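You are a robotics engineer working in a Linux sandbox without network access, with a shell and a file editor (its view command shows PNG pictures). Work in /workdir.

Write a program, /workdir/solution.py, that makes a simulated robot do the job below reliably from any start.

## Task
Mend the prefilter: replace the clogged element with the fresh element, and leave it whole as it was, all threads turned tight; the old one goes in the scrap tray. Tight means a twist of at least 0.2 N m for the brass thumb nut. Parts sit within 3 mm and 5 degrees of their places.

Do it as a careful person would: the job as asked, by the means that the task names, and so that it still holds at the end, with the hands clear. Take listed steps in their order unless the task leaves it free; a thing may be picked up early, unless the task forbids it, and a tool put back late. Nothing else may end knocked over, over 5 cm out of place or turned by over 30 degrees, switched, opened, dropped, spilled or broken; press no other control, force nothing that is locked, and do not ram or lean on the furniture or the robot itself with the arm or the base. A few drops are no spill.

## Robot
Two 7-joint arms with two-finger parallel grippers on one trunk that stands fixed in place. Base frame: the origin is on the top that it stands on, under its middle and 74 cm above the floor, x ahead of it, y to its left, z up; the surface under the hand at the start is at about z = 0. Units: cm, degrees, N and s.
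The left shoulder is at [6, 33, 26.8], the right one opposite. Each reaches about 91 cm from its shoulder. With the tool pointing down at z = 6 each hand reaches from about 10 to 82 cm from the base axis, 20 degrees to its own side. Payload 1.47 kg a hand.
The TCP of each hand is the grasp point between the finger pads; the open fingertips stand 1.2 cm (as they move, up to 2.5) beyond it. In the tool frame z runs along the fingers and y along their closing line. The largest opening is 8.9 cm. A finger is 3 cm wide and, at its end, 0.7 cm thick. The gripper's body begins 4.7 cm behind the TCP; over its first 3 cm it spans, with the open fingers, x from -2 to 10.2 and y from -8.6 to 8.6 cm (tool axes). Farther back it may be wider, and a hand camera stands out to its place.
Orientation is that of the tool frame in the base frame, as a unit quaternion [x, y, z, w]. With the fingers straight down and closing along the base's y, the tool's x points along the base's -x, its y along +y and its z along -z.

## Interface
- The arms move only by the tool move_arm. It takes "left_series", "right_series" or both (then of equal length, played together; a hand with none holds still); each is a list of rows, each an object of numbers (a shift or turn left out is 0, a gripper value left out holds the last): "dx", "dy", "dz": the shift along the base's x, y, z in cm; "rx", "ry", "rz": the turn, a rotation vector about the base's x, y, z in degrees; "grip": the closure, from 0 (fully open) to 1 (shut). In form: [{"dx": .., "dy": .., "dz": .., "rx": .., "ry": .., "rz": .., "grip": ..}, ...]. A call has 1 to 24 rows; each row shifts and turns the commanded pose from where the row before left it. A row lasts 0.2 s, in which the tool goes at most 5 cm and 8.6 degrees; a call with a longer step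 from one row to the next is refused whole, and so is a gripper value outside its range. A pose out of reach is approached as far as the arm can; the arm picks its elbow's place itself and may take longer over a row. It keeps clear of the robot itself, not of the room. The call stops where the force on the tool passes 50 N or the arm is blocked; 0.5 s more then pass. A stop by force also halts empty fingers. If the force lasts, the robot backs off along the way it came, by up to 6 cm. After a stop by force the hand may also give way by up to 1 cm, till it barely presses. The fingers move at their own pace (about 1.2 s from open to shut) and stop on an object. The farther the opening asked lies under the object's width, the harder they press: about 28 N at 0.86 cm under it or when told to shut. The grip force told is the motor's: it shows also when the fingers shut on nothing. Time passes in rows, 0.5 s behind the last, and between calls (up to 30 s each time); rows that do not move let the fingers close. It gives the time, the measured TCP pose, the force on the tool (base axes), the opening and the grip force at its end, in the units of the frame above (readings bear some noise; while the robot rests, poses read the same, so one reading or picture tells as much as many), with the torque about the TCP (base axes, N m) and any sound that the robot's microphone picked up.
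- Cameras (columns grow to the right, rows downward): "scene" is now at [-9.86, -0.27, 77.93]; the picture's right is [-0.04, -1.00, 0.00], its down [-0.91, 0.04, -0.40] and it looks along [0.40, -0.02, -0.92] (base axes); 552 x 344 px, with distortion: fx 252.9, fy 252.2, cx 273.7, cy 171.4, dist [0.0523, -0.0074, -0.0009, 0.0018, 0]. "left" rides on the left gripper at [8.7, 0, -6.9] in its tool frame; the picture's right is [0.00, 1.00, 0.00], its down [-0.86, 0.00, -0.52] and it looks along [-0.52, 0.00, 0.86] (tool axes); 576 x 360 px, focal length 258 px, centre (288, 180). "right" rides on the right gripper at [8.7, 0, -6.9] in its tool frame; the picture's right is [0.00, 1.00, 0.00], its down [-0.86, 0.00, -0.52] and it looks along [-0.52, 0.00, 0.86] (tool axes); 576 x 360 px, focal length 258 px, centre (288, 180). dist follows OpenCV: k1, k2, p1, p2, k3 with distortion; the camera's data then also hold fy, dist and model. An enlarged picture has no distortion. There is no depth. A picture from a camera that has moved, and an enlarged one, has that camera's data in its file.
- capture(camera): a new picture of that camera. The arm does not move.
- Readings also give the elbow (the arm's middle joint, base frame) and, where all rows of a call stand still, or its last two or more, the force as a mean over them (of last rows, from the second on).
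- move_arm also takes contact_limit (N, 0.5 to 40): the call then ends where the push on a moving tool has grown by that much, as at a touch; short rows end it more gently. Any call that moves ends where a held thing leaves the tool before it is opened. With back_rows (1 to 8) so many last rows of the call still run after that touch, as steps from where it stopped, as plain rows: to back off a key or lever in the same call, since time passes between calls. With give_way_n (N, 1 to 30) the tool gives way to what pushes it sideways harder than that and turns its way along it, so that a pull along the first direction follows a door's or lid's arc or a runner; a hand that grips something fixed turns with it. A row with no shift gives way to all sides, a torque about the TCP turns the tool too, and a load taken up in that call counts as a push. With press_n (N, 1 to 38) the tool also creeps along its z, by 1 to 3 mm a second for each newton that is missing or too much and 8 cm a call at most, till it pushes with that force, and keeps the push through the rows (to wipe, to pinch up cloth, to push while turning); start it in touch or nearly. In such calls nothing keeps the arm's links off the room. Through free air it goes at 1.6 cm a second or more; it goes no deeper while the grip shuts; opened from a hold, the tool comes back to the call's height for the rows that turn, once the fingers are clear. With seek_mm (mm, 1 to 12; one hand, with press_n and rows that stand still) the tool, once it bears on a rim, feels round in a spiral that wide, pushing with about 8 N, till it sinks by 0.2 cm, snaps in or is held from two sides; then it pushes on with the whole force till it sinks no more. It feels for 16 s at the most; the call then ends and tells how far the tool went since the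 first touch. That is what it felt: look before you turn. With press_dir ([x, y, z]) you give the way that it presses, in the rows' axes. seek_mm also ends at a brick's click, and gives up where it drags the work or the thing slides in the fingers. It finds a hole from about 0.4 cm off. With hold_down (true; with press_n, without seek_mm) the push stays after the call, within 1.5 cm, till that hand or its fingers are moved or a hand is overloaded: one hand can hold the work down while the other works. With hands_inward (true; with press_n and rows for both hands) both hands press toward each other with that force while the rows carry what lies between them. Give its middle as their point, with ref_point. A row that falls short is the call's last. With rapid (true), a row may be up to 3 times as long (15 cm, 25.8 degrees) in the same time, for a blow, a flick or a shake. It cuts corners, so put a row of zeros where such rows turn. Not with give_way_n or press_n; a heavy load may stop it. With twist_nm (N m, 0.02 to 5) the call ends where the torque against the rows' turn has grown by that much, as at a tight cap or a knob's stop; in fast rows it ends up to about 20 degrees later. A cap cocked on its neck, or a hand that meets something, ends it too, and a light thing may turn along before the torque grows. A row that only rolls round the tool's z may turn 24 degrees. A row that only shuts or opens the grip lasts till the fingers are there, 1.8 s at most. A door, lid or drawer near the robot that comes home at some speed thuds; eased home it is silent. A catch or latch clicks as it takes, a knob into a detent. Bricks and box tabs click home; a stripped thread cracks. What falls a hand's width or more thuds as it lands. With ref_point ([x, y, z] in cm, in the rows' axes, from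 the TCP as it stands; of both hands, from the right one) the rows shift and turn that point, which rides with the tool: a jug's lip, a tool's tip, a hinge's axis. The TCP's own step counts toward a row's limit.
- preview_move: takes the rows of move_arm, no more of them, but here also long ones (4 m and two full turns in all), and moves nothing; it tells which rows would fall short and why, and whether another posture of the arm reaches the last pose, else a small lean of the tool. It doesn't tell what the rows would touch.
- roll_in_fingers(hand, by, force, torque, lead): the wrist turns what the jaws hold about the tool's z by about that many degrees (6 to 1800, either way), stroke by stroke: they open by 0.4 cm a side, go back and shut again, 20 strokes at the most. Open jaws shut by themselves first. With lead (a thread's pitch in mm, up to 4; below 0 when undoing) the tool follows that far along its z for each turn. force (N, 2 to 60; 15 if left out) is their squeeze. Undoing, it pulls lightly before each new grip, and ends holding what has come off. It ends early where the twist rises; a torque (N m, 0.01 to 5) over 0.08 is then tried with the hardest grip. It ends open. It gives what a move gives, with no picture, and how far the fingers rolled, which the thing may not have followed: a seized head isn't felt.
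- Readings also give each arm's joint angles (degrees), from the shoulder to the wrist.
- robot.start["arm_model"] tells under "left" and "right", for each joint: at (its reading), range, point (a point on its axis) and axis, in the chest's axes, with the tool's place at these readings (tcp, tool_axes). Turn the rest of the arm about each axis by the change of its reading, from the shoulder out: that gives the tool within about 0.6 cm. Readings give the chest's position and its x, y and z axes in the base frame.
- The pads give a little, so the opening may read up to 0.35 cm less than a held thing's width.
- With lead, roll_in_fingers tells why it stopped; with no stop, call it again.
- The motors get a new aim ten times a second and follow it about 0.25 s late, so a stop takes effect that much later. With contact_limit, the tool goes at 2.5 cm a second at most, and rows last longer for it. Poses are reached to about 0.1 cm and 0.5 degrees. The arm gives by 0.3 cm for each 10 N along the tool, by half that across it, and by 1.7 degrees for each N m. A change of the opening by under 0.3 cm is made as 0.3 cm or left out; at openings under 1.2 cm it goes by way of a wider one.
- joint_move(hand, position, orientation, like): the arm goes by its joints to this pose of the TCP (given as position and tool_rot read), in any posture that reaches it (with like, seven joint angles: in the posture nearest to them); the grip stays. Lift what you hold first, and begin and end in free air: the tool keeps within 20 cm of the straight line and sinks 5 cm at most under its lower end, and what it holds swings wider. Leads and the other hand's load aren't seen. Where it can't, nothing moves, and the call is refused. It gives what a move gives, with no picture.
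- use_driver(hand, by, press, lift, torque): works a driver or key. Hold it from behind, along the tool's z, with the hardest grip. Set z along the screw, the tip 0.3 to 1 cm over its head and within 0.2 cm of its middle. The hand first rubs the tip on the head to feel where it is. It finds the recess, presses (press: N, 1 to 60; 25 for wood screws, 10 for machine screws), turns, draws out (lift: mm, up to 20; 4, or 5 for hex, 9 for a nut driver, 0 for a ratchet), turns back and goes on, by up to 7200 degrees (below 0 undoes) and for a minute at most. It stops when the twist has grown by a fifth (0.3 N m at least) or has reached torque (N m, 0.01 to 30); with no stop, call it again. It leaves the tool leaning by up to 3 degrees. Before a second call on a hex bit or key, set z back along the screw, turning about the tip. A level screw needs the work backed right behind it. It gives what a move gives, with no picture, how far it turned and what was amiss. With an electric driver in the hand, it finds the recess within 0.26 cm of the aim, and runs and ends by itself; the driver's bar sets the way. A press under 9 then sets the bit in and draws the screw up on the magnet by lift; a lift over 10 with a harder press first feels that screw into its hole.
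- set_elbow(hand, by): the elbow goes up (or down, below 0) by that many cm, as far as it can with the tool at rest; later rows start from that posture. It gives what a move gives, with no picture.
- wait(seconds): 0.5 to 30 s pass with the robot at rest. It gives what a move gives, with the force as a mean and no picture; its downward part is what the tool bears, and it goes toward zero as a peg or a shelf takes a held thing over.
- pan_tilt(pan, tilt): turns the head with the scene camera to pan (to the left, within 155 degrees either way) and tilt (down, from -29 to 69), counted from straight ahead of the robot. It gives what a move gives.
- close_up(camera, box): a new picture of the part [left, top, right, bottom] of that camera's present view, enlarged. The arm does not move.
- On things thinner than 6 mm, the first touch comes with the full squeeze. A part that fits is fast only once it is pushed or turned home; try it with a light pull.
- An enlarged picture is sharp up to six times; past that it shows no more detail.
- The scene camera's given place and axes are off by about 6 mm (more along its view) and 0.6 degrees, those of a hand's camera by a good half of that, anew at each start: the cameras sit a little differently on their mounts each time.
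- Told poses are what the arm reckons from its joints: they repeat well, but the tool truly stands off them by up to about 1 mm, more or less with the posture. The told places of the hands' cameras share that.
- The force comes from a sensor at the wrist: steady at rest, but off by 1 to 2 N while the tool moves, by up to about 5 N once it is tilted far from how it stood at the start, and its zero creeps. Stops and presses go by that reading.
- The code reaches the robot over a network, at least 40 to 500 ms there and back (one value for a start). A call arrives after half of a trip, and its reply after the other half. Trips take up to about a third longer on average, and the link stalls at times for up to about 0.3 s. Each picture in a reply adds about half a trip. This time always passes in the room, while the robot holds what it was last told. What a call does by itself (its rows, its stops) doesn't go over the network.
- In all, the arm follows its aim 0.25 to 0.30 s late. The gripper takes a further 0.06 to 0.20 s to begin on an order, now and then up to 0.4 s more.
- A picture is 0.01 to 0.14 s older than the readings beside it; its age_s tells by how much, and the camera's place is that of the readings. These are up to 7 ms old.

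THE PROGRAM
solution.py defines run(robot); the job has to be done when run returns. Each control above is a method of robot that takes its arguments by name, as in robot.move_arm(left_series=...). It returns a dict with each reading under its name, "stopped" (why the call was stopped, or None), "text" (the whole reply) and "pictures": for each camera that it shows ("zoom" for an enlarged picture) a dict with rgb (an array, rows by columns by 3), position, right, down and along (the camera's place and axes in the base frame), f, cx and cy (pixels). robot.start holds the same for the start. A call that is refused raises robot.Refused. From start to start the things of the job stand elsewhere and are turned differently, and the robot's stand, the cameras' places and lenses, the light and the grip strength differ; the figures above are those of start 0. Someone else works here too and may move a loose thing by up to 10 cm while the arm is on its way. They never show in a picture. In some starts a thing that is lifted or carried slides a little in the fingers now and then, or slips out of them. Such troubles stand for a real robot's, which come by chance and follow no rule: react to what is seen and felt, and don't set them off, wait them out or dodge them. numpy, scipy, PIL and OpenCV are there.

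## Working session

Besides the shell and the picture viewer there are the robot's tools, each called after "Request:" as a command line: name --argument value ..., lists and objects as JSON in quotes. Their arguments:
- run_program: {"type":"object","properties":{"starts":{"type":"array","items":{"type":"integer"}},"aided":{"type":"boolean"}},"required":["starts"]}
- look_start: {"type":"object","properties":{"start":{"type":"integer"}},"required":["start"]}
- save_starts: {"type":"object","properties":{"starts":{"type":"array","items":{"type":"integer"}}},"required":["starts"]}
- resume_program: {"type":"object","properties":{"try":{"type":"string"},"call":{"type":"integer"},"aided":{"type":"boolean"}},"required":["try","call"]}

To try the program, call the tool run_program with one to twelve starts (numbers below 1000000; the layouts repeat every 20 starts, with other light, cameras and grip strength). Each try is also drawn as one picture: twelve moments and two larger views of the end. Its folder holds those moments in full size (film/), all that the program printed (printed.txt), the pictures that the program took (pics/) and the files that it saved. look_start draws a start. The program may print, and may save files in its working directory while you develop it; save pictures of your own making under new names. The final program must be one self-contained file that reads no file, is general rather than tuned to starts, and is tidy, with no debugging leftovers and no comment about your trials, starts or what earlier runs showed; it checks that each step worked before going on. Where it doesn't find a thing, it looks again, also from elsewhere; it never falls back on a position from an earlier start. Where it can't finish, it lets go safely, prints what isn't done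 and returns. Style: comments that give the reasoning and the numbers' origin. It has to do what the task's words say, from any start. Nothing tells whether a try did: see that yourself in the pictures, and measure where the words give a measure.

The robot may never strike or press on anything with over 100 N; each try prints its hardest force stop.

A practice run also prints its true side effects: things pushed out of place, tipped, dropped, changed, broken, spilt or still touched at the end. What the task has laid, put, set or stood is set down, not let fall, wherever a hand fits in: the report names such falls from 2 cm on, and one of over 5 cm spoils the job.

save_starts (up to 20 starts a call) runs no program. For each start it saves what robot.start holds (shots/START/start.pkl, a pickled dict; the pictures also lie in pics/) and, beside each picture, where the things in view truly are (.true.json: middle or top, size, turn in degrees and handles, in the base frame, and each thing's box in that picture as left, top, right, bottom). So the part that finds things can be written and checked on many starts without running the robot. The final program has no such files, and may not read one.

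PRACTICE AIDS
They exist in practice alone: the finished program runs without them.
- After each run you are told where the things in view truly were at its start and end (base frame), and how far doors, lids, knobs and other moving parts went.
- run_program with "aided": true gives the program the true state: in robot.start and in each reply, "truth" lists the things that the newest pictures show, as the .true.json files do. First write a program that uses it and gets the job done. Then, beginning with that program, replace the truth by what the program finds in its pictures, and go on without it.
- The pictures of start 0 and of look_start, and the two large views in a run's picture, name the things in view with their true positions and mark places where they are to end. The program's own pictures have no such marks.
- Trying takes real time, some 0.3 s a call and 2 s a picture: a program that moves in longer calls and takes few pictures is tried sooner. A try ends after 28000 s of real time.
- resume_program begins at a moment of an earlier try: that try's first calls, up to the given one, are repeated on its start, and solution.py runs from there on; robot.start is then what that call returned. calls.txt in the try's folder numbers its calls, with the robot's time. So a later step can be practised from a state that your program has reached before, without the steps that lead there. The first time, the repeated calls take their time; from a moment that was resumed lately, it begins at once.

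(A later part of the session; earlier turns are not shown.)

Request:
run_program --starts '[311,315,321,260,262,263,265,268,272,273,276,279]' --aided true

```text
start 311: the program ran to its end; ended at 1801 s after 1063 calls; force stops 0; side effects: none; picture: runs/058_start311/film.png
truly, at the start (base frame, cm): fresh element middle [14.8, 10.8, 2.5], turned 179.0 degrees; filter cover middle [26.5, 10.2, 7.7], turned -135.0 degrees; brass thumb nut middle [29.9, 13.6, 12.3], turned -135.0 degrees; brass thumb nut middle [23.1, 6.9, 12.3], turned -135.0 degrees; clogged element middle [26.5, 10.2, 6.5], turned -135.0 degrees; scrap top [17.3, -11.7, 0.4], turned -135.0 degrees; leaflet middle [50.9, 6.6, 13.3], turned -127.0 degrees
truly, at the end (base frame, cm): fresh element middle [26.6, 10.3, 6.5], turned 55.0 degrees; filter cover middle [29.3, 13.5, 10.2], turned -120.0 degrees; brass thumb nut middle [27.9, 25.4, 0.9], turned -109.0 degrees; brass thumb nut middle [24.9, -3.0, 0.9], turned -144.0 degrees; clogged element middle [17.4, -11.6, 2.9], turned -55.0 degrees; scrap top [17.4, -11.6, 0.4], turned -135.0 degrees; scrap tray middle [17.4, -11.6, 1.1], turned -135.0 degrees; leaflet middle [50.9, 6.6, 13.3], turned -127.0 degrees
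Not done: fit the cover; fit the first nut; fit the second nut; tighten the nuts; see that the clogged element

start 315: the program ran to its end; ended at 1495 s after 841 calls; force stops 0; side effects: none; picture: runs/058_start315/film.png
truly, at the start (base frame, cm): fresh element middle [19.3, 12.0, 2.5], turned -70.0 degrees; filter cover middle [23.0, 6.7, 7.7], turned -135.0 degrees; brass thumb nut middle [26.4, 10.1, 12.3], turned -135.0 degrees; brass thumb nut middle [19.6, 3.3, 12.3], turned -135.0 degrees; clogged element middle [23.0, 6.7, 6.5], turned -135.0 degrees; scrap top [13.8, -15.2, 0.4], turned -135.0 degrees; leaflet middle [49.8, 6.3, 13.3], turned -130.0 degrees; scrap tray middle [13.8, -15.2, 1.1], turned -135.0 degrees
truly, at the end (base frame, cm): fresh element middle [22.9, 6.7, 6.5], turned 53.0 degrees; filter cover middle [23.1, 6.7, 7.7], turned 45.0 degrees; brass thumb nut middle [26.4, 10.1, 12.3], turned 97.0 degrees; brass thumb nut middle [19.6, 3.3, 12.3], turned -163.0 degrees; clogged element middle [14.3, -16.0, 2.9], turned -43.0 degrees; scrap top [13.8, -15.2, 0.4], turned -135.0 degrees; leaflet middle [49.8, 6.3, 13.3], turned -130.0 degrees; scrap tray middle [13.8, -15.2, 1.1], turned -135.0 degrees
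The filter is mended.

start 321: the program ran to its end; ended at 1513 s after 826 calls; force stops 0; side effects: none; picture: runs/058_start321/film.png
truly, at the start (base frame, cm): fresh element middle [19.2, 19.4, 2.5], turned 123.0 degrees; filter cover middle [26.5, 10.3, 7.7], turned -135.0 degrees; brass thumb nut middle [29.9, 13.6, 12.3], turned -135.0 degrees; brass thumb nut middle [23.1, 6.9, 12.3], turned -135.0 degrees; clogged element middle [26.5, 10.3, 6.5], turned -135.0 degrees; scrap top [17.3, -11.7, 0.4], turned -135.0 degrees; scrap tray middle [17.3, -11.7, 1.1], turned -135.0 degrees; leaflet middle [66.2, 17.6, 13.3], turned -120.0 degrees
truly, at the end (base frame, cm): fresh element middle [26.6, 10.3, 6.5], turned 98.0 degrees; filter cover middle [26.5, 10.3, 7.7], turned 45.0 degrees; brass thumb nut middle [29.9, 13.6, 12.3], turned -78.0 degrees; brass thumb nut middle [23.1, 6.9, 12.3], turned 3.0 degrees; clogged element middle [17.3, -11.5, 2.0], turned -41.0 degrees; scrap top [17.3, -11.7, 0.4], turned -135.0 degrees; scrap tray middle [17.3, -11.7, 1.1], turned -135.0 degrees
The filter is mended.

start 260: the program ran to its end; ended at 1276 s after 714 calls; force stops 0; side effects: none; picture: runs/058_start260/film.png
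truly, at the start (base frame, cm): fresh element middle [31.3, 3.0, 2.5], turned 113.0 degrees; filter cover middle [26.5, 10.2, 7.7], turned -135.0 degrees; brass thumb nut middle [29.9, 13.6, 12.3], turned -135.0 degrees; brass thumb nut middle [23.1, 6.9, 12.3], turned -135.0 degrees; clogged element middle [26.5, 10.2, 6.5], turned -135.0 degrees; scrap top [17.3, -11.7, 0.4], turned -135.0 degrees; scrap tray middle [17.3, -11.7, 1.1], turned -135.0 degrees; leaflet middle [65.2, 19.3, 13.3], turned -156.0 degrees
truly, at the end (base frame, cm): fresh element middle [26.6, 10.3, 6.5], turned -153.0 degrees; filter cover middle [26.5, 10.3, 7.7], turned -135.0 degrees; brass thumb nut middle [29.9, 13.6, 12.3], turned -46.0 degrees; brass thumb nut middle [23.1, 6.9, 12.3], turned -29.0 degrees; clogged element middle [17.5, -11.5, 2.9], turned -77.0 degrees; scrap top [17.3, -11.7, 0.4], turned -135.0 degrees; scrap tray middle [17.3, -11.7, 1.1], turned -135.0 degrees
The filter is mended.

start 262: the program ran to its end; ended at 1305 s after 771 calls; force stops 2, the hardest at 50 N; side effects: none; picture: runs/058_start262/film.png
truly, at the start (base frame, cm): fresh element middle [17.3, 5.1, 2.5], turned 15.0 degrees; filter cover middle [26.5, 10.2, 7.7], turned -135.0 degrees; brass thumb nut middle [29.9, 13.6, 12.3], turned -135.0 degrees; brass thumb nut middle [23.1, 6.9, 12.3], turned -135.0 degrees; clogged element middle [26.5, 10.2, 6.5], turned -135.0 degrees; scrap top [17.3, -11.7, 0.4], turned -135.0 degrees; leaflet middle [56.8, 7.0, 13.3], turned -145.0 degrees; scrap tray middle [17.3, -11.7, 1.1], turned -135.0 degrees
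truly, at the end (base frame, cm): fresh element middle [26.5, 10.2, 6.5], turned -98.0 degrees; filter cover middle [35.6, -28.4, 3.4], turned -139.0 degrees; brass thumb nut middle [29.6, 25.4, 0.9], turned -121.0 degrees; brass thumb nut middle [38.7, 19.4, 0.9], turned -126.0 degrees; clogged element middle [17.4, -11.8, 2.0], turned -31.0 degrees; scrap top [17.2, -11.9, 0.4], turned -135.0 degrees; scrap tray middle [17.2, -11.9, 1.1], turned -135.0 degrees
Not done: fit the cover; fit the first nut; fit the second nut; tighten the nuts; see that the clogged element

start 263: the program ran to its end; ended at 1301 s after 714 calls; force stops 0; side effects: none; picture: runs/058_start263/film.png
truly, at the start (base frame, cm): fresh element middle [32.2, 0.4, 2.5], turned -172.0 degrees; filter cover middle [26.5, 10.2, 7.7], turned -135.0 degrees; brass thumb nut middle [29.9, 13.6, 12.3], turned -135.0 degrees; brass thumb nut middle [23.1, 6.9, 12.3], turned -135.0 degrees; clogged element middle [26.5, 10.2, 6.5], turned -135.0 degrees; scrap top [17.3, -11.7, 0.4], turned -135.0 degrees; leaflet middle [55.4, 2.8, 13.3], turned -135.0 degrees
truly, at the end (base frame, cm): fresh element middle [26.5, 10.2, 6.5], turned 127.0 degrees; filter cover middle [26.6, 10.3, 7.7], turned -135.0 degrees; brass thumb nut middle [29.9, 13.6, 12.3], turned -77.0 degrees; brass thumb nut middle [23.1, 6.9, 12.3], turned -49.0 degrees; clogged element middle [17.3, -11.6, 2.9], turned -59.0 degrees; scrap top [17.3, -11.6, 0.4], turned -135.0 degrees; scrap tray middle [17.3, -11.6, 1.1], turned -135.0 degrees
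The filter is mended.

start 265: the program ran to its end; ended at 1287 s after 703 calls; force stops 0; side effects: none; picture: runs/058_start265/film.png
truly, at the start (base frame, cm): fresh element middle [35.4, 1.6, 2.5], turned 132.0 degrees; filter cover middle [33.6, 17.3, 7.7], turned -135.0 degrees; brass thumb nut middle [37.0, 20.7, 12.3], turned -135.0 degrees; brass thumb nut middle [30.2, 13.9, 12.3], turned -135.0 degrees; clogged element middle [33.6, 17.3, 6.5], turned -135.0 degrees; scrap top [24.4, -4.6, 0.4], turned -135.0 degrees; leaflet middle [59.5, 5.9, 13.3], turned -134.0 degrees; scrap tray middle [24.4, -4.6, 1.1], turned -135.0 degrees
truly, at the end (base frame, cm): fresh element middle [33.5, 17.3, 6.5], turned 106.0 degrees; filter cover middle [33.6, 17.2, 7.7], turned -135.0 degrees; brass thumb nut middle [37.0, 20.7, 12.3], turned -53.0 degrees; brass thumb nut middle [30.2, 13.9, 12.3], turned -78.0 degrees; clogged element middle [24.5, -4.4, 2.9], turned -83.0 degrees; scrap top [24.4, -4.6, 0.4], turned -135.0 degrees; scrap tray middle [24.4, -4.6, 1.1], turned -135.0 degrees
The filter is mended.

start 268: the program ran to its end; ended at 1459 s after 858 calls; force stops 0; side effects: none; picture: runs/058_start268/film.png
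truly, at the start (base frame, cm): fresh element middle [31.4, -1.1, 2.5], turned -61.0 degrees; filter cover middle [30.1, 13.8, 7.7], turned -135.0 degrees; brass thumb nut middle [33.4, 17.2, 12.3], turned -135.0 degrees; brass thumb nut middle [26.7, 10.4, 12.3], turned -135.0 degrees; clogged element middle [30.1, 13.8, 6.5], turned -135.0 degrees; scrap top [20.9, -8.1, 0.4], turned -135.0 degrees; leaflet middle [60.7, 11.5, 13.3], turned -144.0 degrees; scrap tray middle [20.9, -8.1, 1.1], turned -135.0 degrees
truly, at the end (base frame, cm): fresh element middle [30.0, 13.8, 6.5], turned 76.0 degrees; filter cover middle [30.1, 13.8, 7.7], turned -135.0 degrees; brass thumb nut middle [33.5, 17.2, 12.3], turned -83.0 degrees; brass thumb nut middle [26.7, 10.4, 12.3], turned -136.0 degrees; clogged element middle [20.9, -8.1, 2.9], turned -61.0 degrees; scrap top [20.8, -8.2, 0.4], turned -135.0 degrees; scrap tray middle [20.8, -8.2, 1.1], turned -135.0 degrees
The filter is mended.

start 272: the program ran to its end; ended at 1435 s after 842 calls; force stops 0; side effects: none; picture: runs/058_start272/film.png
truly, at the start (base frame, cm): fresh element middle [12.1, 1.3, 2.5], turned 31.0 degrees; filter cover middle [26.5, 10.2, 7.7], turned -135.0 degrees; brass thumb nut middle [29.9, 13.6, 12.3], turned -135.0 degrees; brass thumb nut middle [23.1, 6.9, 12.3], turned -135.0 degrees; clogged element middle [26.5, 10.2, 6.5], turned -135.0 degrees; scrap top [17.3, -11.7, 0.4], turned -135.0 degrees; leaflet middle [51.0, 1.1, 13.3], turned -138.0 degrees; scrap tray middle [17.3, -11.7, 1.1], turned -135.0 degrees
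truly, at the end (base frame, cm): fresh element middle [12.1, 1.3, 2.5], turned 31.0 degrees; filter cover middle [30.5, 13.8, 10.1], turned -106.0 degrees; brass thumb nut middle [23.5, 19.6, 0.9], turned -62.0 degrees; brass thumb nut middle [28.0, 25.5, 0.9], turned -130.0 degrees; clogged element middle [26.5, 10.2, 6.5], turned -144.0 degrees; scrap top [17.3, -11.7, 0.4], turned -135.0 degrees; leaflet middle [51.0, 1.1, 13.3], turned -138.0 degrees; scrap tray middle [17.3, -11.7, 1.1], turned -135.0 degrees
Not done: take the cover off; put the clogged element in the tray; fit the fresh element; fit the cover; fit t

start 273: the program ran to its end; ended at 1343 s after 592 calls; force stops 0; side effects: none; picture: runs/058_start273/film.png
truly, at the start (base frame, cm): fresh element middle [37.7, 16.0, 2.5], turned 89.0 degrees; filter cover middle [26.5, 10.2, 7.7], turned -135.0 degrees; brass thumb nut middle [29.9, 13.6, 12.3], turned -135.0 degrees; brass thumb nut middle [23.1, 6.9, 12.3], turned -135.0 degrees; scrap top [21.1, -6.0, 0.4], turned 110.0 degrees; leaflet middle [65.3, 15.3, 13.3], turned -139.0 degrees
truly, at the end (base frame, cm): fresh element middle [26.5, 10.3, 6.5], turned 110.0 degrees; filter cover middle [26.5, 10.3, 7.7], turned 45.0 degrees; brass thumb nut middle [29.9, 13.6, 12.3], turned -94.0 degrees; brass thumb nut middle [23.1, 6.9, 12.3], turned 27.0 degrees; clogged element middle [20.7, -6.1, 2.9], turned -175.0 degrees; scrap top [20.8, -6.1, 0.4], turned 113.0 degrees; scrap tray middle [20.8, -6.1, 1.1], turned 113.0 degrees
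The filter is mended.

start 276: the program ran to its end; ended at 1376 s after 751 calls; force stops 0; side effects: none; picture: runs/058_start276/film.png
truly, at the start (base frame, cm): fresh element middle [32.7, 2.3, 2.5], turned -5.0 degrees; filter cover middle [23.0, 6.7, 7.7], turned -135.0 degrees; brass thumb nut middle [26.4, 10.1, 12.3], turned -135.0 degrees; brass thumb nut middle [19.6, 3.3, 12.3], turned -135.0 degrees; clogged element middle [23.0, 6.7, 6.5], turned -135.0 degrees; scrap top [12.7, -6.8, 0.4], turned -43.0 degrees; leaflet middle [57.1, 4.5, 13.3], turned -139.0 degrees; scrap tray middle [12.7, -6.8, 1.1], turned -43.0 degrees
truly, at the end (base frame, cm): fresh element middle [22.9, 6.7, 6.5], turned -48.0 degrees; filter cover middle [22.9, 6.7, 7.7], turned -135.0 degrees; brass thumb nut middle [26.4, 10.1, 12.3], turned -122.0 degrees; brass thumb nut middle [19.6, 3.3, 12.3], turned -66.0 degrees; clogged element middle [12.6, -6.6, 2.9], turned -179.0 degrees; scrap top [12.8, -6.7, 0.4], turned -43.0 degrees
The filter is mended.

start 279: the program ran to its end; ended at 1642 s after 832 calls; force stops 0; side effects: none; picture: runs/058_start279/film.png
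truly, at the start (base frame, cm): fresh element middle [27.4, 19.3, 2.5], turned 139.0 degrees; filter cover middle [30.1, 13.8, 7.7], turned -135.0 degrees; brass thumb nut middle [33.4, 17.2, 12.3], turned -135.0 degrees; brass thumb nut middle [26.7, 10.4, 12.3], turned -135.0 degrees; clogged element middle [30.1, 13.8, 6.5], turned -135.0 degrees; scrap top [20.9, -8.1, 0.4], turned -135.0 degrees; scrap tray middle [20.9, -8.1, 1.1], turned -135.0 degrees; leaflet middle [69.6, 18.1, 13.3], turned -129.0 degrees
truly, at the end (base frame, cm): fresh element middle [30.1, 13.8, 6.5], turned 163.0 degrees; filter cover middle [30.1, 13.8, 7.7], turned -135.0 degrees; brass thumb nut middle [33.5, 17.2, 12.3], turned -65.0 degrees; brass thumb nut middle [26.7, 10.4, 12.3], turned -52.0 degrees; clogged element middle [21.0, -8.1, 2.9], turned -61.0 degrees; scrap top [20.9, -8.1, 0.4], turned -135.0 degrees; scrap tray middle [20.9, -8.1, 1.1], turned -135.0 degrees
The filter is mended.
```

```bash
cd /workdir; for r in 272 262; do echo == $r; grep -v -e guesses -e "? preview" -e PEEK runs/058_start$r/log.txt | awk '/INJECT/{f=1} f' | grep -v "go_over" | cut -c1-230 | (if [ $r = 272 ]; then head -24; else tail -48; fi); done
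```

```text
== 272
 145  319.8 INJECT [41.41 18.10 23.47] -0.00
 146  321.2 TROUBLE it slipped out of the fingers
 155  330.4 examine cover right -1.00 [41.41 18.10 3.70 0.00 0.00 0.00] (TRUE (30.50 13.80 10.10) -106.00 31) ()
 162  340.2 repose ([30.00 -14.00 42.00] 38.37 0.00) [38.00 -30.00 0.00 113.00 0.00 97.00 0.00] [38.00 -30.00 0.00 113.00 0.00 97.00 -0.00] [-2.00 -39.00 55.00]
 176  357.9 examine cover right -0.05 [32.33 13.47 3.70 311.23 100.46 -10.46] (TRUE (30.50 13.80 10.10) -106.00 31) ((-0.12 53) (-0.13 50) (-0.15 131) (-0.15 50) (-0.16 50) (-0.16 134) (-0.17 47))
 183  368.5 examine cover right -0.11 [34.08 13.60 4.43 208.23 130.54 2.95] (TRUE (30.50 13.80 10.10) -106.00 31) ((-0.12 58) (-0.14 88) (-0.14 131) (-0.15 178) (-0.19 55) (-0.19 45) (-0.20 0))
 194  388.7 examine cover right -1.00 [35.81 31.87 3.70 56.81 0.00 0.00] (TRUE (30.50 13.80 10.10) -106.00 31) ()
 202  398.0 examine cover right -0.10 [25.93 11.09 7.70 127.29 0.00 0.00] (TRUE (30.50 13.80 10.10) -106.00 31) ((-0.10 91) (-0.12 0) (-0.12 129) (-0.15 0) (-0.16 50) (-0.23 22) (-0.24 0))
 206  407.3 repose ([30.00 -14.00 42.00] 38.37 0.00) [38.00 -30.00 0.00 113.00 0.00 97.00 0.00] [37.00 -30.00 1.00 113.00 0.00 97.00 -0.00] [-2.00 -39.00 55.00]
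 214  419.1 examine cover right -0.09 [21.65 7.78 3.53 137.22 92.33 -11.63] (TRUE (30.50 13.80 10.10) -106.00 31) ((-0.13 129) (-0.15 132) (-0.15 182) (-0.17 91) (-0.18 55) (-0.19 19) (-0.20 -2))
 221  429.9 examine cover right -0.03 [26.68 9.29 10.55 124.26 8.14 0.00] (TRUE (30.50 13.80 10.10) -106.00 31) ((-0.05 0) (-0.05 1) (-0.09 6) (-0.09 90) (-0.12 132) (-0.17 17) (-0.27 50))
 228  440.2 examine cover right -0.10 [23.16 8.58 4.01 220.11 130.00 -1.16] (TRUE (30.50 13.80 10.10) -106.00 31) ((-0.12 92) (-0.17 129) (-0.18 0) (-0.18 8) (-0.18 3) (-0.19 23) (-0.26 58))
 239  462.4 examine cover right -0.13 [22.78 8.12 3.95 134.27 90.00 -5.81] (TRUE (30.50 13.80 10.10) -106.00 31) ((-0.14 52) (-0.16 130) (-0.19 22) (-0.19 128) (-0.20 23) (-0.20 0) (-0.21 178))
 246  473.1 examine cover right -0.09 [26.40 10.39 7.25 150.34 0.54 0.00] (TRUE (30.50 13.80 10.10) -106.00 31) ((-0.10 5) (-0.10 -3) (-0.10 52) (-0.13 130) (-0.16 17) (-0.16 54) (-0.24 17))
 258  496.5 examine cover right -0.20 [36.02 -16.31 3.53 42.61 -1.16 0.00] (TRUE (30.50 13.80 10.10) -106.00 31) ((-0.28 48))
 268  509.9 examine cover right -0.17 [24.28 -16.81 3.46 137.22 130.00 2.33] (TRUE (30.50 13.80 10.10) -106.00 31) ((-0.20 57) (-0.21 91) (-0.24 181))
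 282  532.8 examine cover right -1.00 [1.00 21.80 3.70 99.42 0.00 0.00] (TRUE (30.50 13.80 10.10) -106.00 31) ()
 288  538.9 examine cover right -0.15 [3.63 3.70 4.65 118.90 90.00 -2.87] (TRUE (30.50 13.80 10.10) -106.00 31) ((-0.18 0) (-0.18 52) (-0.22 180) (-0.26 180))
 299  554.7 examine cover right -0.29 [-1.75 -11.65 4.22 113.63 47.67 -2.87] (TRUE (30.50 13.80 10.10) -106.00 31) ()
 312  569.4 examine cover right -0.14 [23.20 -17.81 2.22 135.43 90.54 -4.65] (TRUE (30.50 13.80 10.10) -106.00 31) ((-0.14 91) (-0.16 132) (-0.16 131) (-0.21 60) (-0.23 90))
 318  579.6 repose ([30.00 -14.00 42.00] 38.37 0.00) [38.00 -30.00 0.00 113.00 0.00 97.00 0.00] [37.00 -30.00 1.00 113.00 0.00 97.00 -1.00] [-2.00 -39.00 55.00]
 319  581.9 repose ([11.00 82.00 32.00] 85.00 0.00) [-84.00 3.00 0.00 99.00 -0.00 79.00 1.00] [-92.00 2.00 8.00 99.00 -0.00 79.00 1.00] [6.00 40.00 56.00]
 320  584.8 repose ([36.00 48.00 36.00] 27.00 0.00) [-27.00 -27.00 -0.00 121.00 -0.00 86.00 0.00] [-26.00 -27.00 -1.00 121.00 -0.00 86.00 0.00] [-2.00 29.00 55.00]
 327  597.0 repose ([11.00 82.00 32.00] 85.00 0.00) [-84.00 3.00 0.00 99.00 -0.00 79.00 1.00] [-74.00 3.00 -11.00 99.00 1.00 78.00 0.00] [7.00 40.00 56.00]
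== 262
 556  953.4 examine cover right 0.26 [35.70 -28.42 3.36 310.69 130.00 0.00] (TRUE (35.60 -28.40 3.50) -139.00 130) ((0.25 130) (0.05 189) (0.04 187) (-0.01 97) (-0.04 0) (-0.10 50) (-0.13 45))
 556  953.4   grips ((15.70 -58 60 0) (16.69 -58 45 0) (26.82 -58 25 0) (36.93 -58 0 0))
 556  953.4 TROUBLE the place is out of reach
 562  968.1 repose ([30.00 -14.00 42.00] 38.37 0.00) [38.00 -30.00 0.00 113.00 0.00 97.00 -0.00] [38.00 -30.00 1.00 113.00 0.00 97.00 0.00] [-2.00 -39.00 55.00]
 569  974.1 examine cover right 0.28 [35.51 -28.39 3.36 311.31 129.46 0.00] (TRUE (35.60 -28.40 3.50) -139.00 130) ((0.27 130) (0.06 104) (0.06 194) (0.04 191) (-0.03 90) (-0.06 0) (-0.13 47))
 575  988.5 repose ([34.94 -26.86 30.00] -75.00 60) [51.00 -18.00 0.00 137.00 -46.00 102.00 133.00] [48.00 -19.00 2.00 137.00 -46.00 101.00 132.00] [3.00 -36.00 56.00]
 578  999.1 drag [35.51 -28.39] [-0.71 0.71 0.00] ([34.94 -26.86 10.25] -75.00 60) [-0.00 0.04 -0.69] [-1.00 0.20 1.20] (2.55 2.56 3.04 3.64 5.48)
 583 1007.2 repose ([35.16 -14.33 30.00] -54.35 0.00) [33.00 -26.00 0.00 130.00 0.00 76.00 87.00] [33.00 -26.00 0.00 130.00 -0.00 76.00 87.00] [-1.00 -37.00 55.00]
 594 1017.7 examine cover right 0.22 [35.57 -28.36 3.44 310.69 130.00 0.00] (TRUE (35.60 -28.40 3.40) -139.00 129) ((0.22 129) (0.01 100) (-0.01 99) (-0.02 187) (-0.07 0) (-0.18 52) (-0.18 49))
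 594 1017.7   grips ((16.57 -58 60 0) (17.56 -58 45 0) (26.15 -58 25 0) (36.26 -58 0 0))
 594 1017.7 TROUBLE the place is out of reach
 600 1032.3 repose ([30.00 -14.00 42.00] 38.37 0.00) [38.00 -30.00 0.00 113.00 0.00 97.00 -0.00] [39.00 -30.00 -0.00 113.00 -0.00 97.00 0.00] [-2.00 -39.00 55.00]
 607 1037.7 examine cover right 0.27 [35.50 -28.33 3.34 310.69 129.38 0.00] (TRUE (35.60 -28.40 3.40) -139.00 129) ((0.26 132) (0.06 95) (0.05 92) (0.03 186) (0.03 186) (-0.08 0) (-0.15 50))
 611 1049.3 drag [35.50 -28.33] [-0.71 0.71 0.00] ([35.45 -28.40 10.58] 120.00 -25) [-0.06 0.06 -0.76] [-1.00 -0.10 1.00] (2.50 2.98 4.50 5.22 5.59)
 620 1059.4 examine cover right 0.21 [35.57 -28.33 3.44 311.24 130.54 0.54] (TRUE (35.60 -28.40 3.40) -139.00 129) ((0.20 132) (-0.01 187) (-0.05 -1) (-0.07 90) (-0.12 52) (-0.16 48) (-0.20 51))
 620 1059.4   grips ((17.51 -58 60 0) (18.52 -58 45 0) (25.96 -58 25 0) (36.08 -58 0 0))
 620 1059.4 TROUBLE the place is out of reach
 625 1070.3 repose ([30.00 -14.00 42.00] 38.37 0.00) [38.00 -30.00 0.00 113.00 0.00 97.00 -0.00] [39.00 -30.00 -0.00 113.00 -0.00 97.00 0.00] [-2.00 -39.00 55.00]
 633 1077.5 examine cover right 0.29 [35.61 -28.42 3.37 310.69 130.54 0.00] (TRUE (35.60 -28.40 3.40) -139.00 129) ((0.28 130) (0.12 111) (0.09 197) (0.04 100) (0.04 185) (-0.07 0) (-0.14 -1))
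 638 1091.1 repose ([35.04 -26.88 30.00] -75.00 60) [51.00 -18.00 0.00 137.00 -46.00 102.00 133.00] [48.00 -19.00 3.00 137.00 -46.00 101.00 132.00] [3.00 -36.00 56.00]
 641 1101.7 drag [35.61 -28.42] [-0.71 0.71 0.00] ([35.04 -26.88 10.25] -75.00 60) [0.01 0.01 -0.76] [-0.90 0.20 1.00] (4.63 4.63 5.14 5.72 7.91)
 646 1109.6 repose ([35.17 -14.36 30.00] -54.32 0.00) [33.00 -26.00 0.00 130.00 0.00 76.00 87.00] [33.00 -26.00 -0.00 130.00 -0.00 76.00 87.00] [-1.00 -37.00 56.00]
 656 1119.5 examine cover right 0.20 [35.50 -28.40 3.50 313.10 130.00 2.33] (TRUE (35.60 -28.40 3.40) -139.00 129) ((0.20 131) (0.03 195) (-0.04 0) (-0.07 91) (-0.11 52) (-0.13 129) (-0.20 50))
 656 1119.5   grips ((18.37 -56 60 0) (19.43 -56 45 0) (25.58 -56 25 0) (35.72 -56 0 0))
 656 1119.5 TROUBLE the place is out of reach
 662 1134.6 repose ([30.00 -14.00 42.00] 38.37 0.00) [38.00 -30.00 0.00 113.00 0.00 97.00 -0.00] [38.00 -30.00 0.00 113.00 0.00 97.00 0.00] [-2.00 -39.00 55.00]
 671 1143.3 examine cover right 0.22 [35.53 -28.34 3.36 310.15 129.38 -1.16] (TRUE (35.60 -28.40 3.40) -139.00 129) ((0.22 129) (0.01 187) (-0.05 92) (-0.05 -1) (-0.09 55) (-0.14 47) (-0.17 1))
 675 1154.7 drag [35.53 -28.34] [-0.71 0.71 0.00] ([35.48 -28.41 10.58] 120.00 -25) [-0.08 -0.01 -0.74] [-1.50 0.40 1.10] (4.53 5.01 6.53 7.37 7.62)
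 685 1164.5 examine cover right 0.21 [35.60 -28.38 3.43 311.31 130.00 0.00] (TRUE (35.60 -28.40 3.40) -139.00 129) ((0.21 129) (0.02 104) (-0.01 189) (-0.05 94) (-0.06 0) (-0.13 90) (-0.18 48))
 685 1164.5   grips ((19.56 -58 60 0) (20.57 -58 45 0) (26.22 -58 25 0) (36.34 -58 0 0))
 685 1164.5 TROUBLE the place is out of reach
 690 1175.6 repose ([30.00 -14.00 42.00] 38.37 0.00) [38.00 -30.00 0.00 113.00 0.00 97.00 -0.00] [38.00 -30.00 0.00 113.00 -0.00 97.00 0.00] [-2.00 -39.00 55.00]
 697 1181.1 examine cover right 0.27 [35.48 -28.36 3.43 310.77 130.00 0.00] (TRUE (35.60 -28.40 3.40) -139.00 129) ((0.27 130) (0.06 96) (0.04 92) (0.03 186) (0.03 186) (-0.07 0) (-0.14 50))
 702 1195.0 repose ([34.91 -26.82 30.00] -75.00 60) [51.00 -18.00 0.00 137.00 -46.00 102.00 133.00] [48.00 -18.00 3.00 137.00 -46.00 101.00 133.00] [3.00 -36.00 56.00]
 705 1205.6 drag [35.48 -28.36] [-0.71 0.71 0.00] ([34.91 -26.82 10.25] -75.00 60) [-0.01 -0.02 -0.74] [-1.30 0.60 1.30] (6.50 6.51 6.99 7.59 9.23)
 710 1213.6 repose ([35.16 -14.30 30.00] -54.39 0.00) [33.00 -26.00 0.00 130.00 0.00 76.00 87.00] [33.00 -26.00 -0.00 130.00 -0.00 76.00 88.00] [-1.00 -37.00 56.00]
 727 1228.5 examine cover right 0.21 [35.57 -28.38 3.36 310.77 130.54 0.00] (TRUE (35.60 -28.40 3.40) -139.00 129) ((0.21 130) (-0.01 186) (-0.05 1) (-0.06 92) (-0.13 52) (-0.17 48) (-0.19 2))
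 727 1228.5   grips ((20.58 -58 60 0) (21.57 -58 45 0) (26.23 -58 25 0) (36.34 -58 0 0))
 727 1228.5 TROUBLE the place is out of reach
 735 1242.7 repose ([30.00 -14.00 42.00] 38.37 0.00) [38.00 -30.00 0.00 113.00 0.00 97.00 -0.00] [39.00 -30.00 -0.00 113.00 -0.00 97.00 0.00] [-2.00 -39.00 55.00]
 743 1250.0 examine cover right 0.28 [35.61 -28.40 3.44 310.77 131.16 0.00] (TRUE (35.60 -28.40 3.40) -139.00 129) ((0.28 131) (0.04 187) (0.04 186) (0.01 95) (-0.00 92) (-0.08 0) (-0.14 0))
 748 1264.2 repose ([35.05 -26.87 30.00] -75.00 60) [51.00 -18.00 0.00 137.00 -46.00 102.00 133.00] [48.00 -18.00 2.00 137.00 -46.00 101.00 133.00] [3.00 -36.00 56.00]
 751 1274.8 drag [35.61 -28.40] [-0.71 0.71 0.00] ([35.05 -26.87 10.25] -75.00 60) [0.01 -0.00 -0.80] [-0.90 1.00 1.40] (6.63 7.13 8.62 9.72 9.87)
 756 1282.7 repose ([35.17 -14.35 30.00] -54.33 0.00) [33.00 -26.00 0.00 130.00 0.00 76.00 87.00] [33.00 -26.00 -0.00 130.00 -0.00 76.00 87.00] [-1.00 -37.00 55.00]
 765 1291.7 examine cover right 0.20 [35.54 -28.39 3.43 312.48 130.00 1.16] (TRUE (35.60 -28.40 3.40) -139.00 129) ((0.20 131) (-0.04 94) (-0.05 183) (-0.07 0) (-0.08 90) (-0.15 129) (-0.18 49))
 765 1291.7   grips ((21.44 -56 60 0) (22.49 -56 45 0) (25.84 -56 25 0) (35.98 -56 0 0))
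 765 1291.7 TROUBLE the place is out of reach
 771 1304.8 repose ([30.00 -14.00 42.00] 38.37 0.00) [38.00 -30.00 0.00 113.00 0.00 97.00 -0.00] [39.00 -30.00 -0.00 113.00 -0.00 97.00 0.00] [-2.00 -39.00 55.00]
```

```bash
cd /workdir && wc -l dev/*.py && cat dev/a_head.py
```

```text
   194 dev/a_head.py
   232 dev/b_arm.py
   370 dev/c_see.py
   150 dev/d_table.py
   914 dev/e_job.py
    24 dev/inj.py
    24 dev/inj2.py
    38 dev/inj3.py
    16 dev/p1.py
    13 dev/p10.py
    64 dev/p2.py
    21 dev/p3.py
    18 dev/p4.py
    14 dev/p5.py
    13 dev/p6.py
    17 dev/p7.py
    31 dev/p8.py
    29 dev/p9.py
    20 dev/r1.py
    63 dev/z_debug.py
  2265 total
"""Replace the prefilter's clogged element with the fresh one.

Both thumb nuts come off, then the cover, then the clogged element, which goes into the scrap tray; the
fresh element, the cover and the nuts go on in the opposite order. Every place is measured with the cameras.
A part that was moved or has slipped away is searched for, stood up again if it fell over, and the step is
repeated. The right hand does the work; the left one only fetches what has rolled out of the right one's reach.

Units are cm, degrees, N and N m, in the base frame. The hand's attitude is given as `phi`, the bearing of
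its camera side (the fingers close across it), and `lean`, its turn about the closing line (camera side up).
"""
import contextlib
import copy
import functools
import itertools
import math
from typing import NamedTuple

import cv2
import numpy as np
from scipy.optimize import least_squares
from scipy.spatial import ConvexHull
from scipy.spatial.transform import Rotation

# ---------------------------------------------------------------- the robot's and the parts' dimensions

OPEN = 8.88                 # the opening that the open fingers read
FINGER_TIP = 2.45           # how far nearly shut fingertips stand beyond the TCP
FINGER_HALF_WIDTH = 1.5
CAMERA = (8.7, 0.0, -6.9)   # in the tool frame
SHOULDER = {"left": np.array([6.0, 33.0]), "right": np.array([6.0, -33.0])}
SHOULDER_HEIGHT = 26.8
MIDDLE = np.array([28.0, 6.0])  # of the space between the arms that both reach well
UPPER_ARM, FOREARM = 29.77, 35.2
ELBOW_BULGE = 10.0          # how far the elbow's housing stands out from its joint
WRIST_BACK = 24.7           # the wrist's bend lies this far behind the TCP
WRIST_OFFSET = 7.6          # and this far beside the tool's axis
WRIST_RANGE = 105.0         # rolled farther from outward than this, the arm starts to swing its elbow
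FAR_LEAN = 20.0             # leaning farther, the wrist nears its dead centre, where rows swing the elbow about
STROKE = 161.0              # one swing of the wrist on a nut: seven rows of 23 degrees (24 are allowed)

STUD_SPAN = 9.6
STUD_TOP = 12.8
PITCH = 0.1
HOLE_RADIUS = 0.34          # between that of the nut's bore and that of the cover's holes
SOCKET_FLOOR = 4.0          # the element and the cover's bowl both stand on it
BAR_TOP = 11.4              # the top of the fitted cover, where the nuts sit
NUT_TOP = 13.2
CRUISE = 17.3               # at this height of the TCP the fingertips pass 1.6 cm over the nuts
HIGH = 30.0                 # and at this one they pass over the leaflet
TRAY_HALF = np.array([6.5, 5.0])
TRAY_RIM = 2.2
TRAY_FLOOR = 0.4
LEAFLET_HALF = np.array([21.0, 9.65])   # the foot of the leaflet's stand
LEAFLET_TOP = 26.5
LEAFLET_LEAN = 15.3                     # the board rises from the foot's front edge, and ends this far back


class Trouble(Exception):
    """A step did not go as planned, and can be tried again."""


class OutOfReach(Trouble):
    """The arm cannot get to a place; nothing has moved."""


class Lost(Trouble):
    """A thing was searched for everywhere, in vain."""


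def wrap(angle):
    return (angle + 180.0) % 360.0 - 180.0


def unit(angle):
    return np.array([math.cos(math.radians(angle)), math.sin(math.radians(angle))])


def axes(angle):
    """The level directions along and across a bearing, as rows."""
    return np.array([unit(angle), unit(angle + 90)])


def bearing(vector):
    return math.degrees(math.atan2(vector[1], vector[0]))


def apart(a, b):
    return math.hypot(a[0] - b[0], a[1] - b[1])


def at(xy, z):
    return np.array([xy[0], xy[1], z], float)


def cheapest(options):
    """The items of (cost, item) pairs, by rising cost."""
    return [item for _, item in sorted(options, key=lambda option: option[0])]


def frame(pose):
    """The axes of a thing whose pose is (x, y, z of its middle, bearing of its tilt, tilt, roll)."""
    return Rotation.from_euler("zyz", pose[:2:-1], degrees=True).as_matrix()


class Part(NamedTuple):
    """A round piece of a thing between two heights on its axis; `half_length` draws it out along y."""
    radius: float
    low: float
    high: float
    colour: str
    soft: bool = False
    half_length: float = 0.0

    def rim(self, z, step):
        """Rows of point and tangent round the piece at the height z."""
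        turn = np.linspace(0, 2 * np.pi, 2 * max(4, round(np.pi * self.radius / step)), endpoint=False) + 0.01
        x, y = np.cos(turn), np.sin(turn)
        rows = [np.c_[self.radius * x, self.radius * y + self.half_length * np.sign(y), z + 0 * x, -y, x, 0 * x]]
        rows += [[(side * self.radius, along, z, 0, 1, 0)] for side in (-1, 1)
                 for along in np.arange(step / 2 - self.half_length, self.half_length, step)]
        return np.vstack(rows)

    def holds(self, points):
        across = np.hypot(points[..., 0], np.maximum(abs(points[..., 1]) - self.half_length, 0))
        return (across < self.radius - 0.03) & (points[..., 2] > self.low - 1e-3) & (points[..., 2] < self.high + 1e-3)


class Kind:
    """A kind of loose thing: its shape, how it can come to rest, and where it is gripped."""

    def __init__(self, parts, holes, rests, leans, perches, above, waist, step, chance=0.5):
        self.parts = parts
        self.rests = rests          # the tilts at which it rests on a flat top
        self.leans = leans          # and those at which it can lean on a rim
        self.perches = perches      # where it can land on the filter: level, distance from the middle, tilts
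        self.above = above          # the TCP's height over its top in the grip from above
        self.waist = waist          # where on its axis it is gripped when it has fallen over
        self.step = step            # the spacing of the points on its edges
        self.chance = chance        # the best score that other things reach when they are taken for it
        self.head, self.body = parts[-1], max(parts, key=lambda p: p.high - p.low)
        self.height, self.round = self.head.high, not self.head.half_length
        self.size = max(math.hypot(p.radius + p.half_length, self.height / 2) for p in parts)
        rims = {(p.radius, z): p.rim(z, step) for p in parts for z in (p.low, p.high)}
        bores = [Part(HOLE_RADIUS, z, z, "").rim(z, step) + [0, y, 0, 0, 0, 0] for y, z in holes]
        self.rims = np.vstack([*rims.values(), *bores])
        self.hulls = {p: np.vstack([p.rim(p.low, step), p.rim(p.high, step)])[:, :3] for p in parts}
        self.hull = np.vstack(list(self.hulls.values()))

    def level(self, tilt):
        """The height of its middle over its lowest point."""
        return -self.placed(self.hull, [0, 0, 0, 0, tilt, 0])[:, 2].min()

    def nearest_rest(self, tilt):
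        return min(self.rests, key=lambda rest: abs(rest - tilt))

    def placed(self, points, pose):
        return (np.asarray(points) - [0, 0, self.height / 2]) @ frame(pose).T + pose[:3]

    def contours(self, pose, eye):
        """Points on the edges that can be seen from `eye`, and the points 1 mm farther along them."""
        eye = (eye - pose[:3]) @ frame(pose) + [0, 0, self.height / 2]
        rows, away = [self.rims], math.hypot(eye[0], eye[1])
        for part, side in itertools.product(self.parts, (-1, 1)):
            if away > part.radius and not part.half_length:
                flank = part.radius * unit(bearing(eye) + side * math.degrees(math.acos(part.radius / away)))
                rows += [[(*flank, z, 0, 0, 1)] for z in np.arange(part.low + 0.15, part.high, self.step)]
        rows = np.vstack(rows)
        rays = eye - rows[:, :3]
        rays /= np.linalg.norm(rays, axis=1, keepdims=True)
        probes = rows[:, None, :3] + rays[:, None] * np.geomspace(0.12, 7.0, 12)[:, None]
        rows = rows[~np.any([p.holds(probes).any(1) for p in self.parts if p.colour != "clear"], 0)]
        return self.placed(rows[:, :3], pose), self.placed(rows[:, :3] + 0.1 * rows[:, 3:], pose)


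def element(colour):
    """A pleated cylinder with a blue foot ring. The pads take its upper 2.7 cm, well over the socket."""
    parts = [Part(1.6, 0.0, 0.6, "blue"), Part(1.6, 0.6, 4.6, colour, True), Part(1.58, 4.6, 5.0, colour, True)]
    return Kind(parts, [], [0, 90, 180], [40, 140], [(SOCKET_FLOOR, 3.0, [0, 90, 180])],
                above=-0.3, waist=2.8, step=0.45)


FRESH, CLOGGED = element("pale"), element("yellow")
# A knurled disc on a neck; it also rests at 50 degrees, on the edges of both. Gripped 0.95 cm over its
# top, the fingertips cover the disc and stay 0.3 cm over what the neck stands on.
NUT = Kind([Part(0.7, 0.0, 0.7, "yellow"), Part(1.29, 0.7, 1.8, "yellow")], [(0, 0.0), (0, 1.8)],
           [0, 50, 90, 180], [140], [(BAR_TOP - 1.0, 6.0, [0, 50, 90, 180])], above=0.95, waist=1.25, step=0.3)
# A clear bowl under a flange and a bar with two holes; it also rests at 130 degrees, on the edges of these two.
# Gripped by the bar, the fingertips end at the flange; gripped low on the bowl, the fingers stay clear of the bar.
COVER = Kind([Part(2.4, 0.0, 6.0, "clear"), Part(2.4, 6.0, 6.3, "pale"), Part(1.4, 6.3, 7.4, "pale", False, 5.0)],
             [(y, z) for y in (-STUD_SPAN / 2, STUD_SPAN / 2) for z in (6.3, 7.4)],
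             [0, 90, 130, 180], [50], [(SOCKET_FLOOR, 1.5, [0, 20]), (SOCKET_FLOOR + 2.5, 1.5, [0])],
             above=1.3, waist=2.6, step=0.7, chance=0.37)
```

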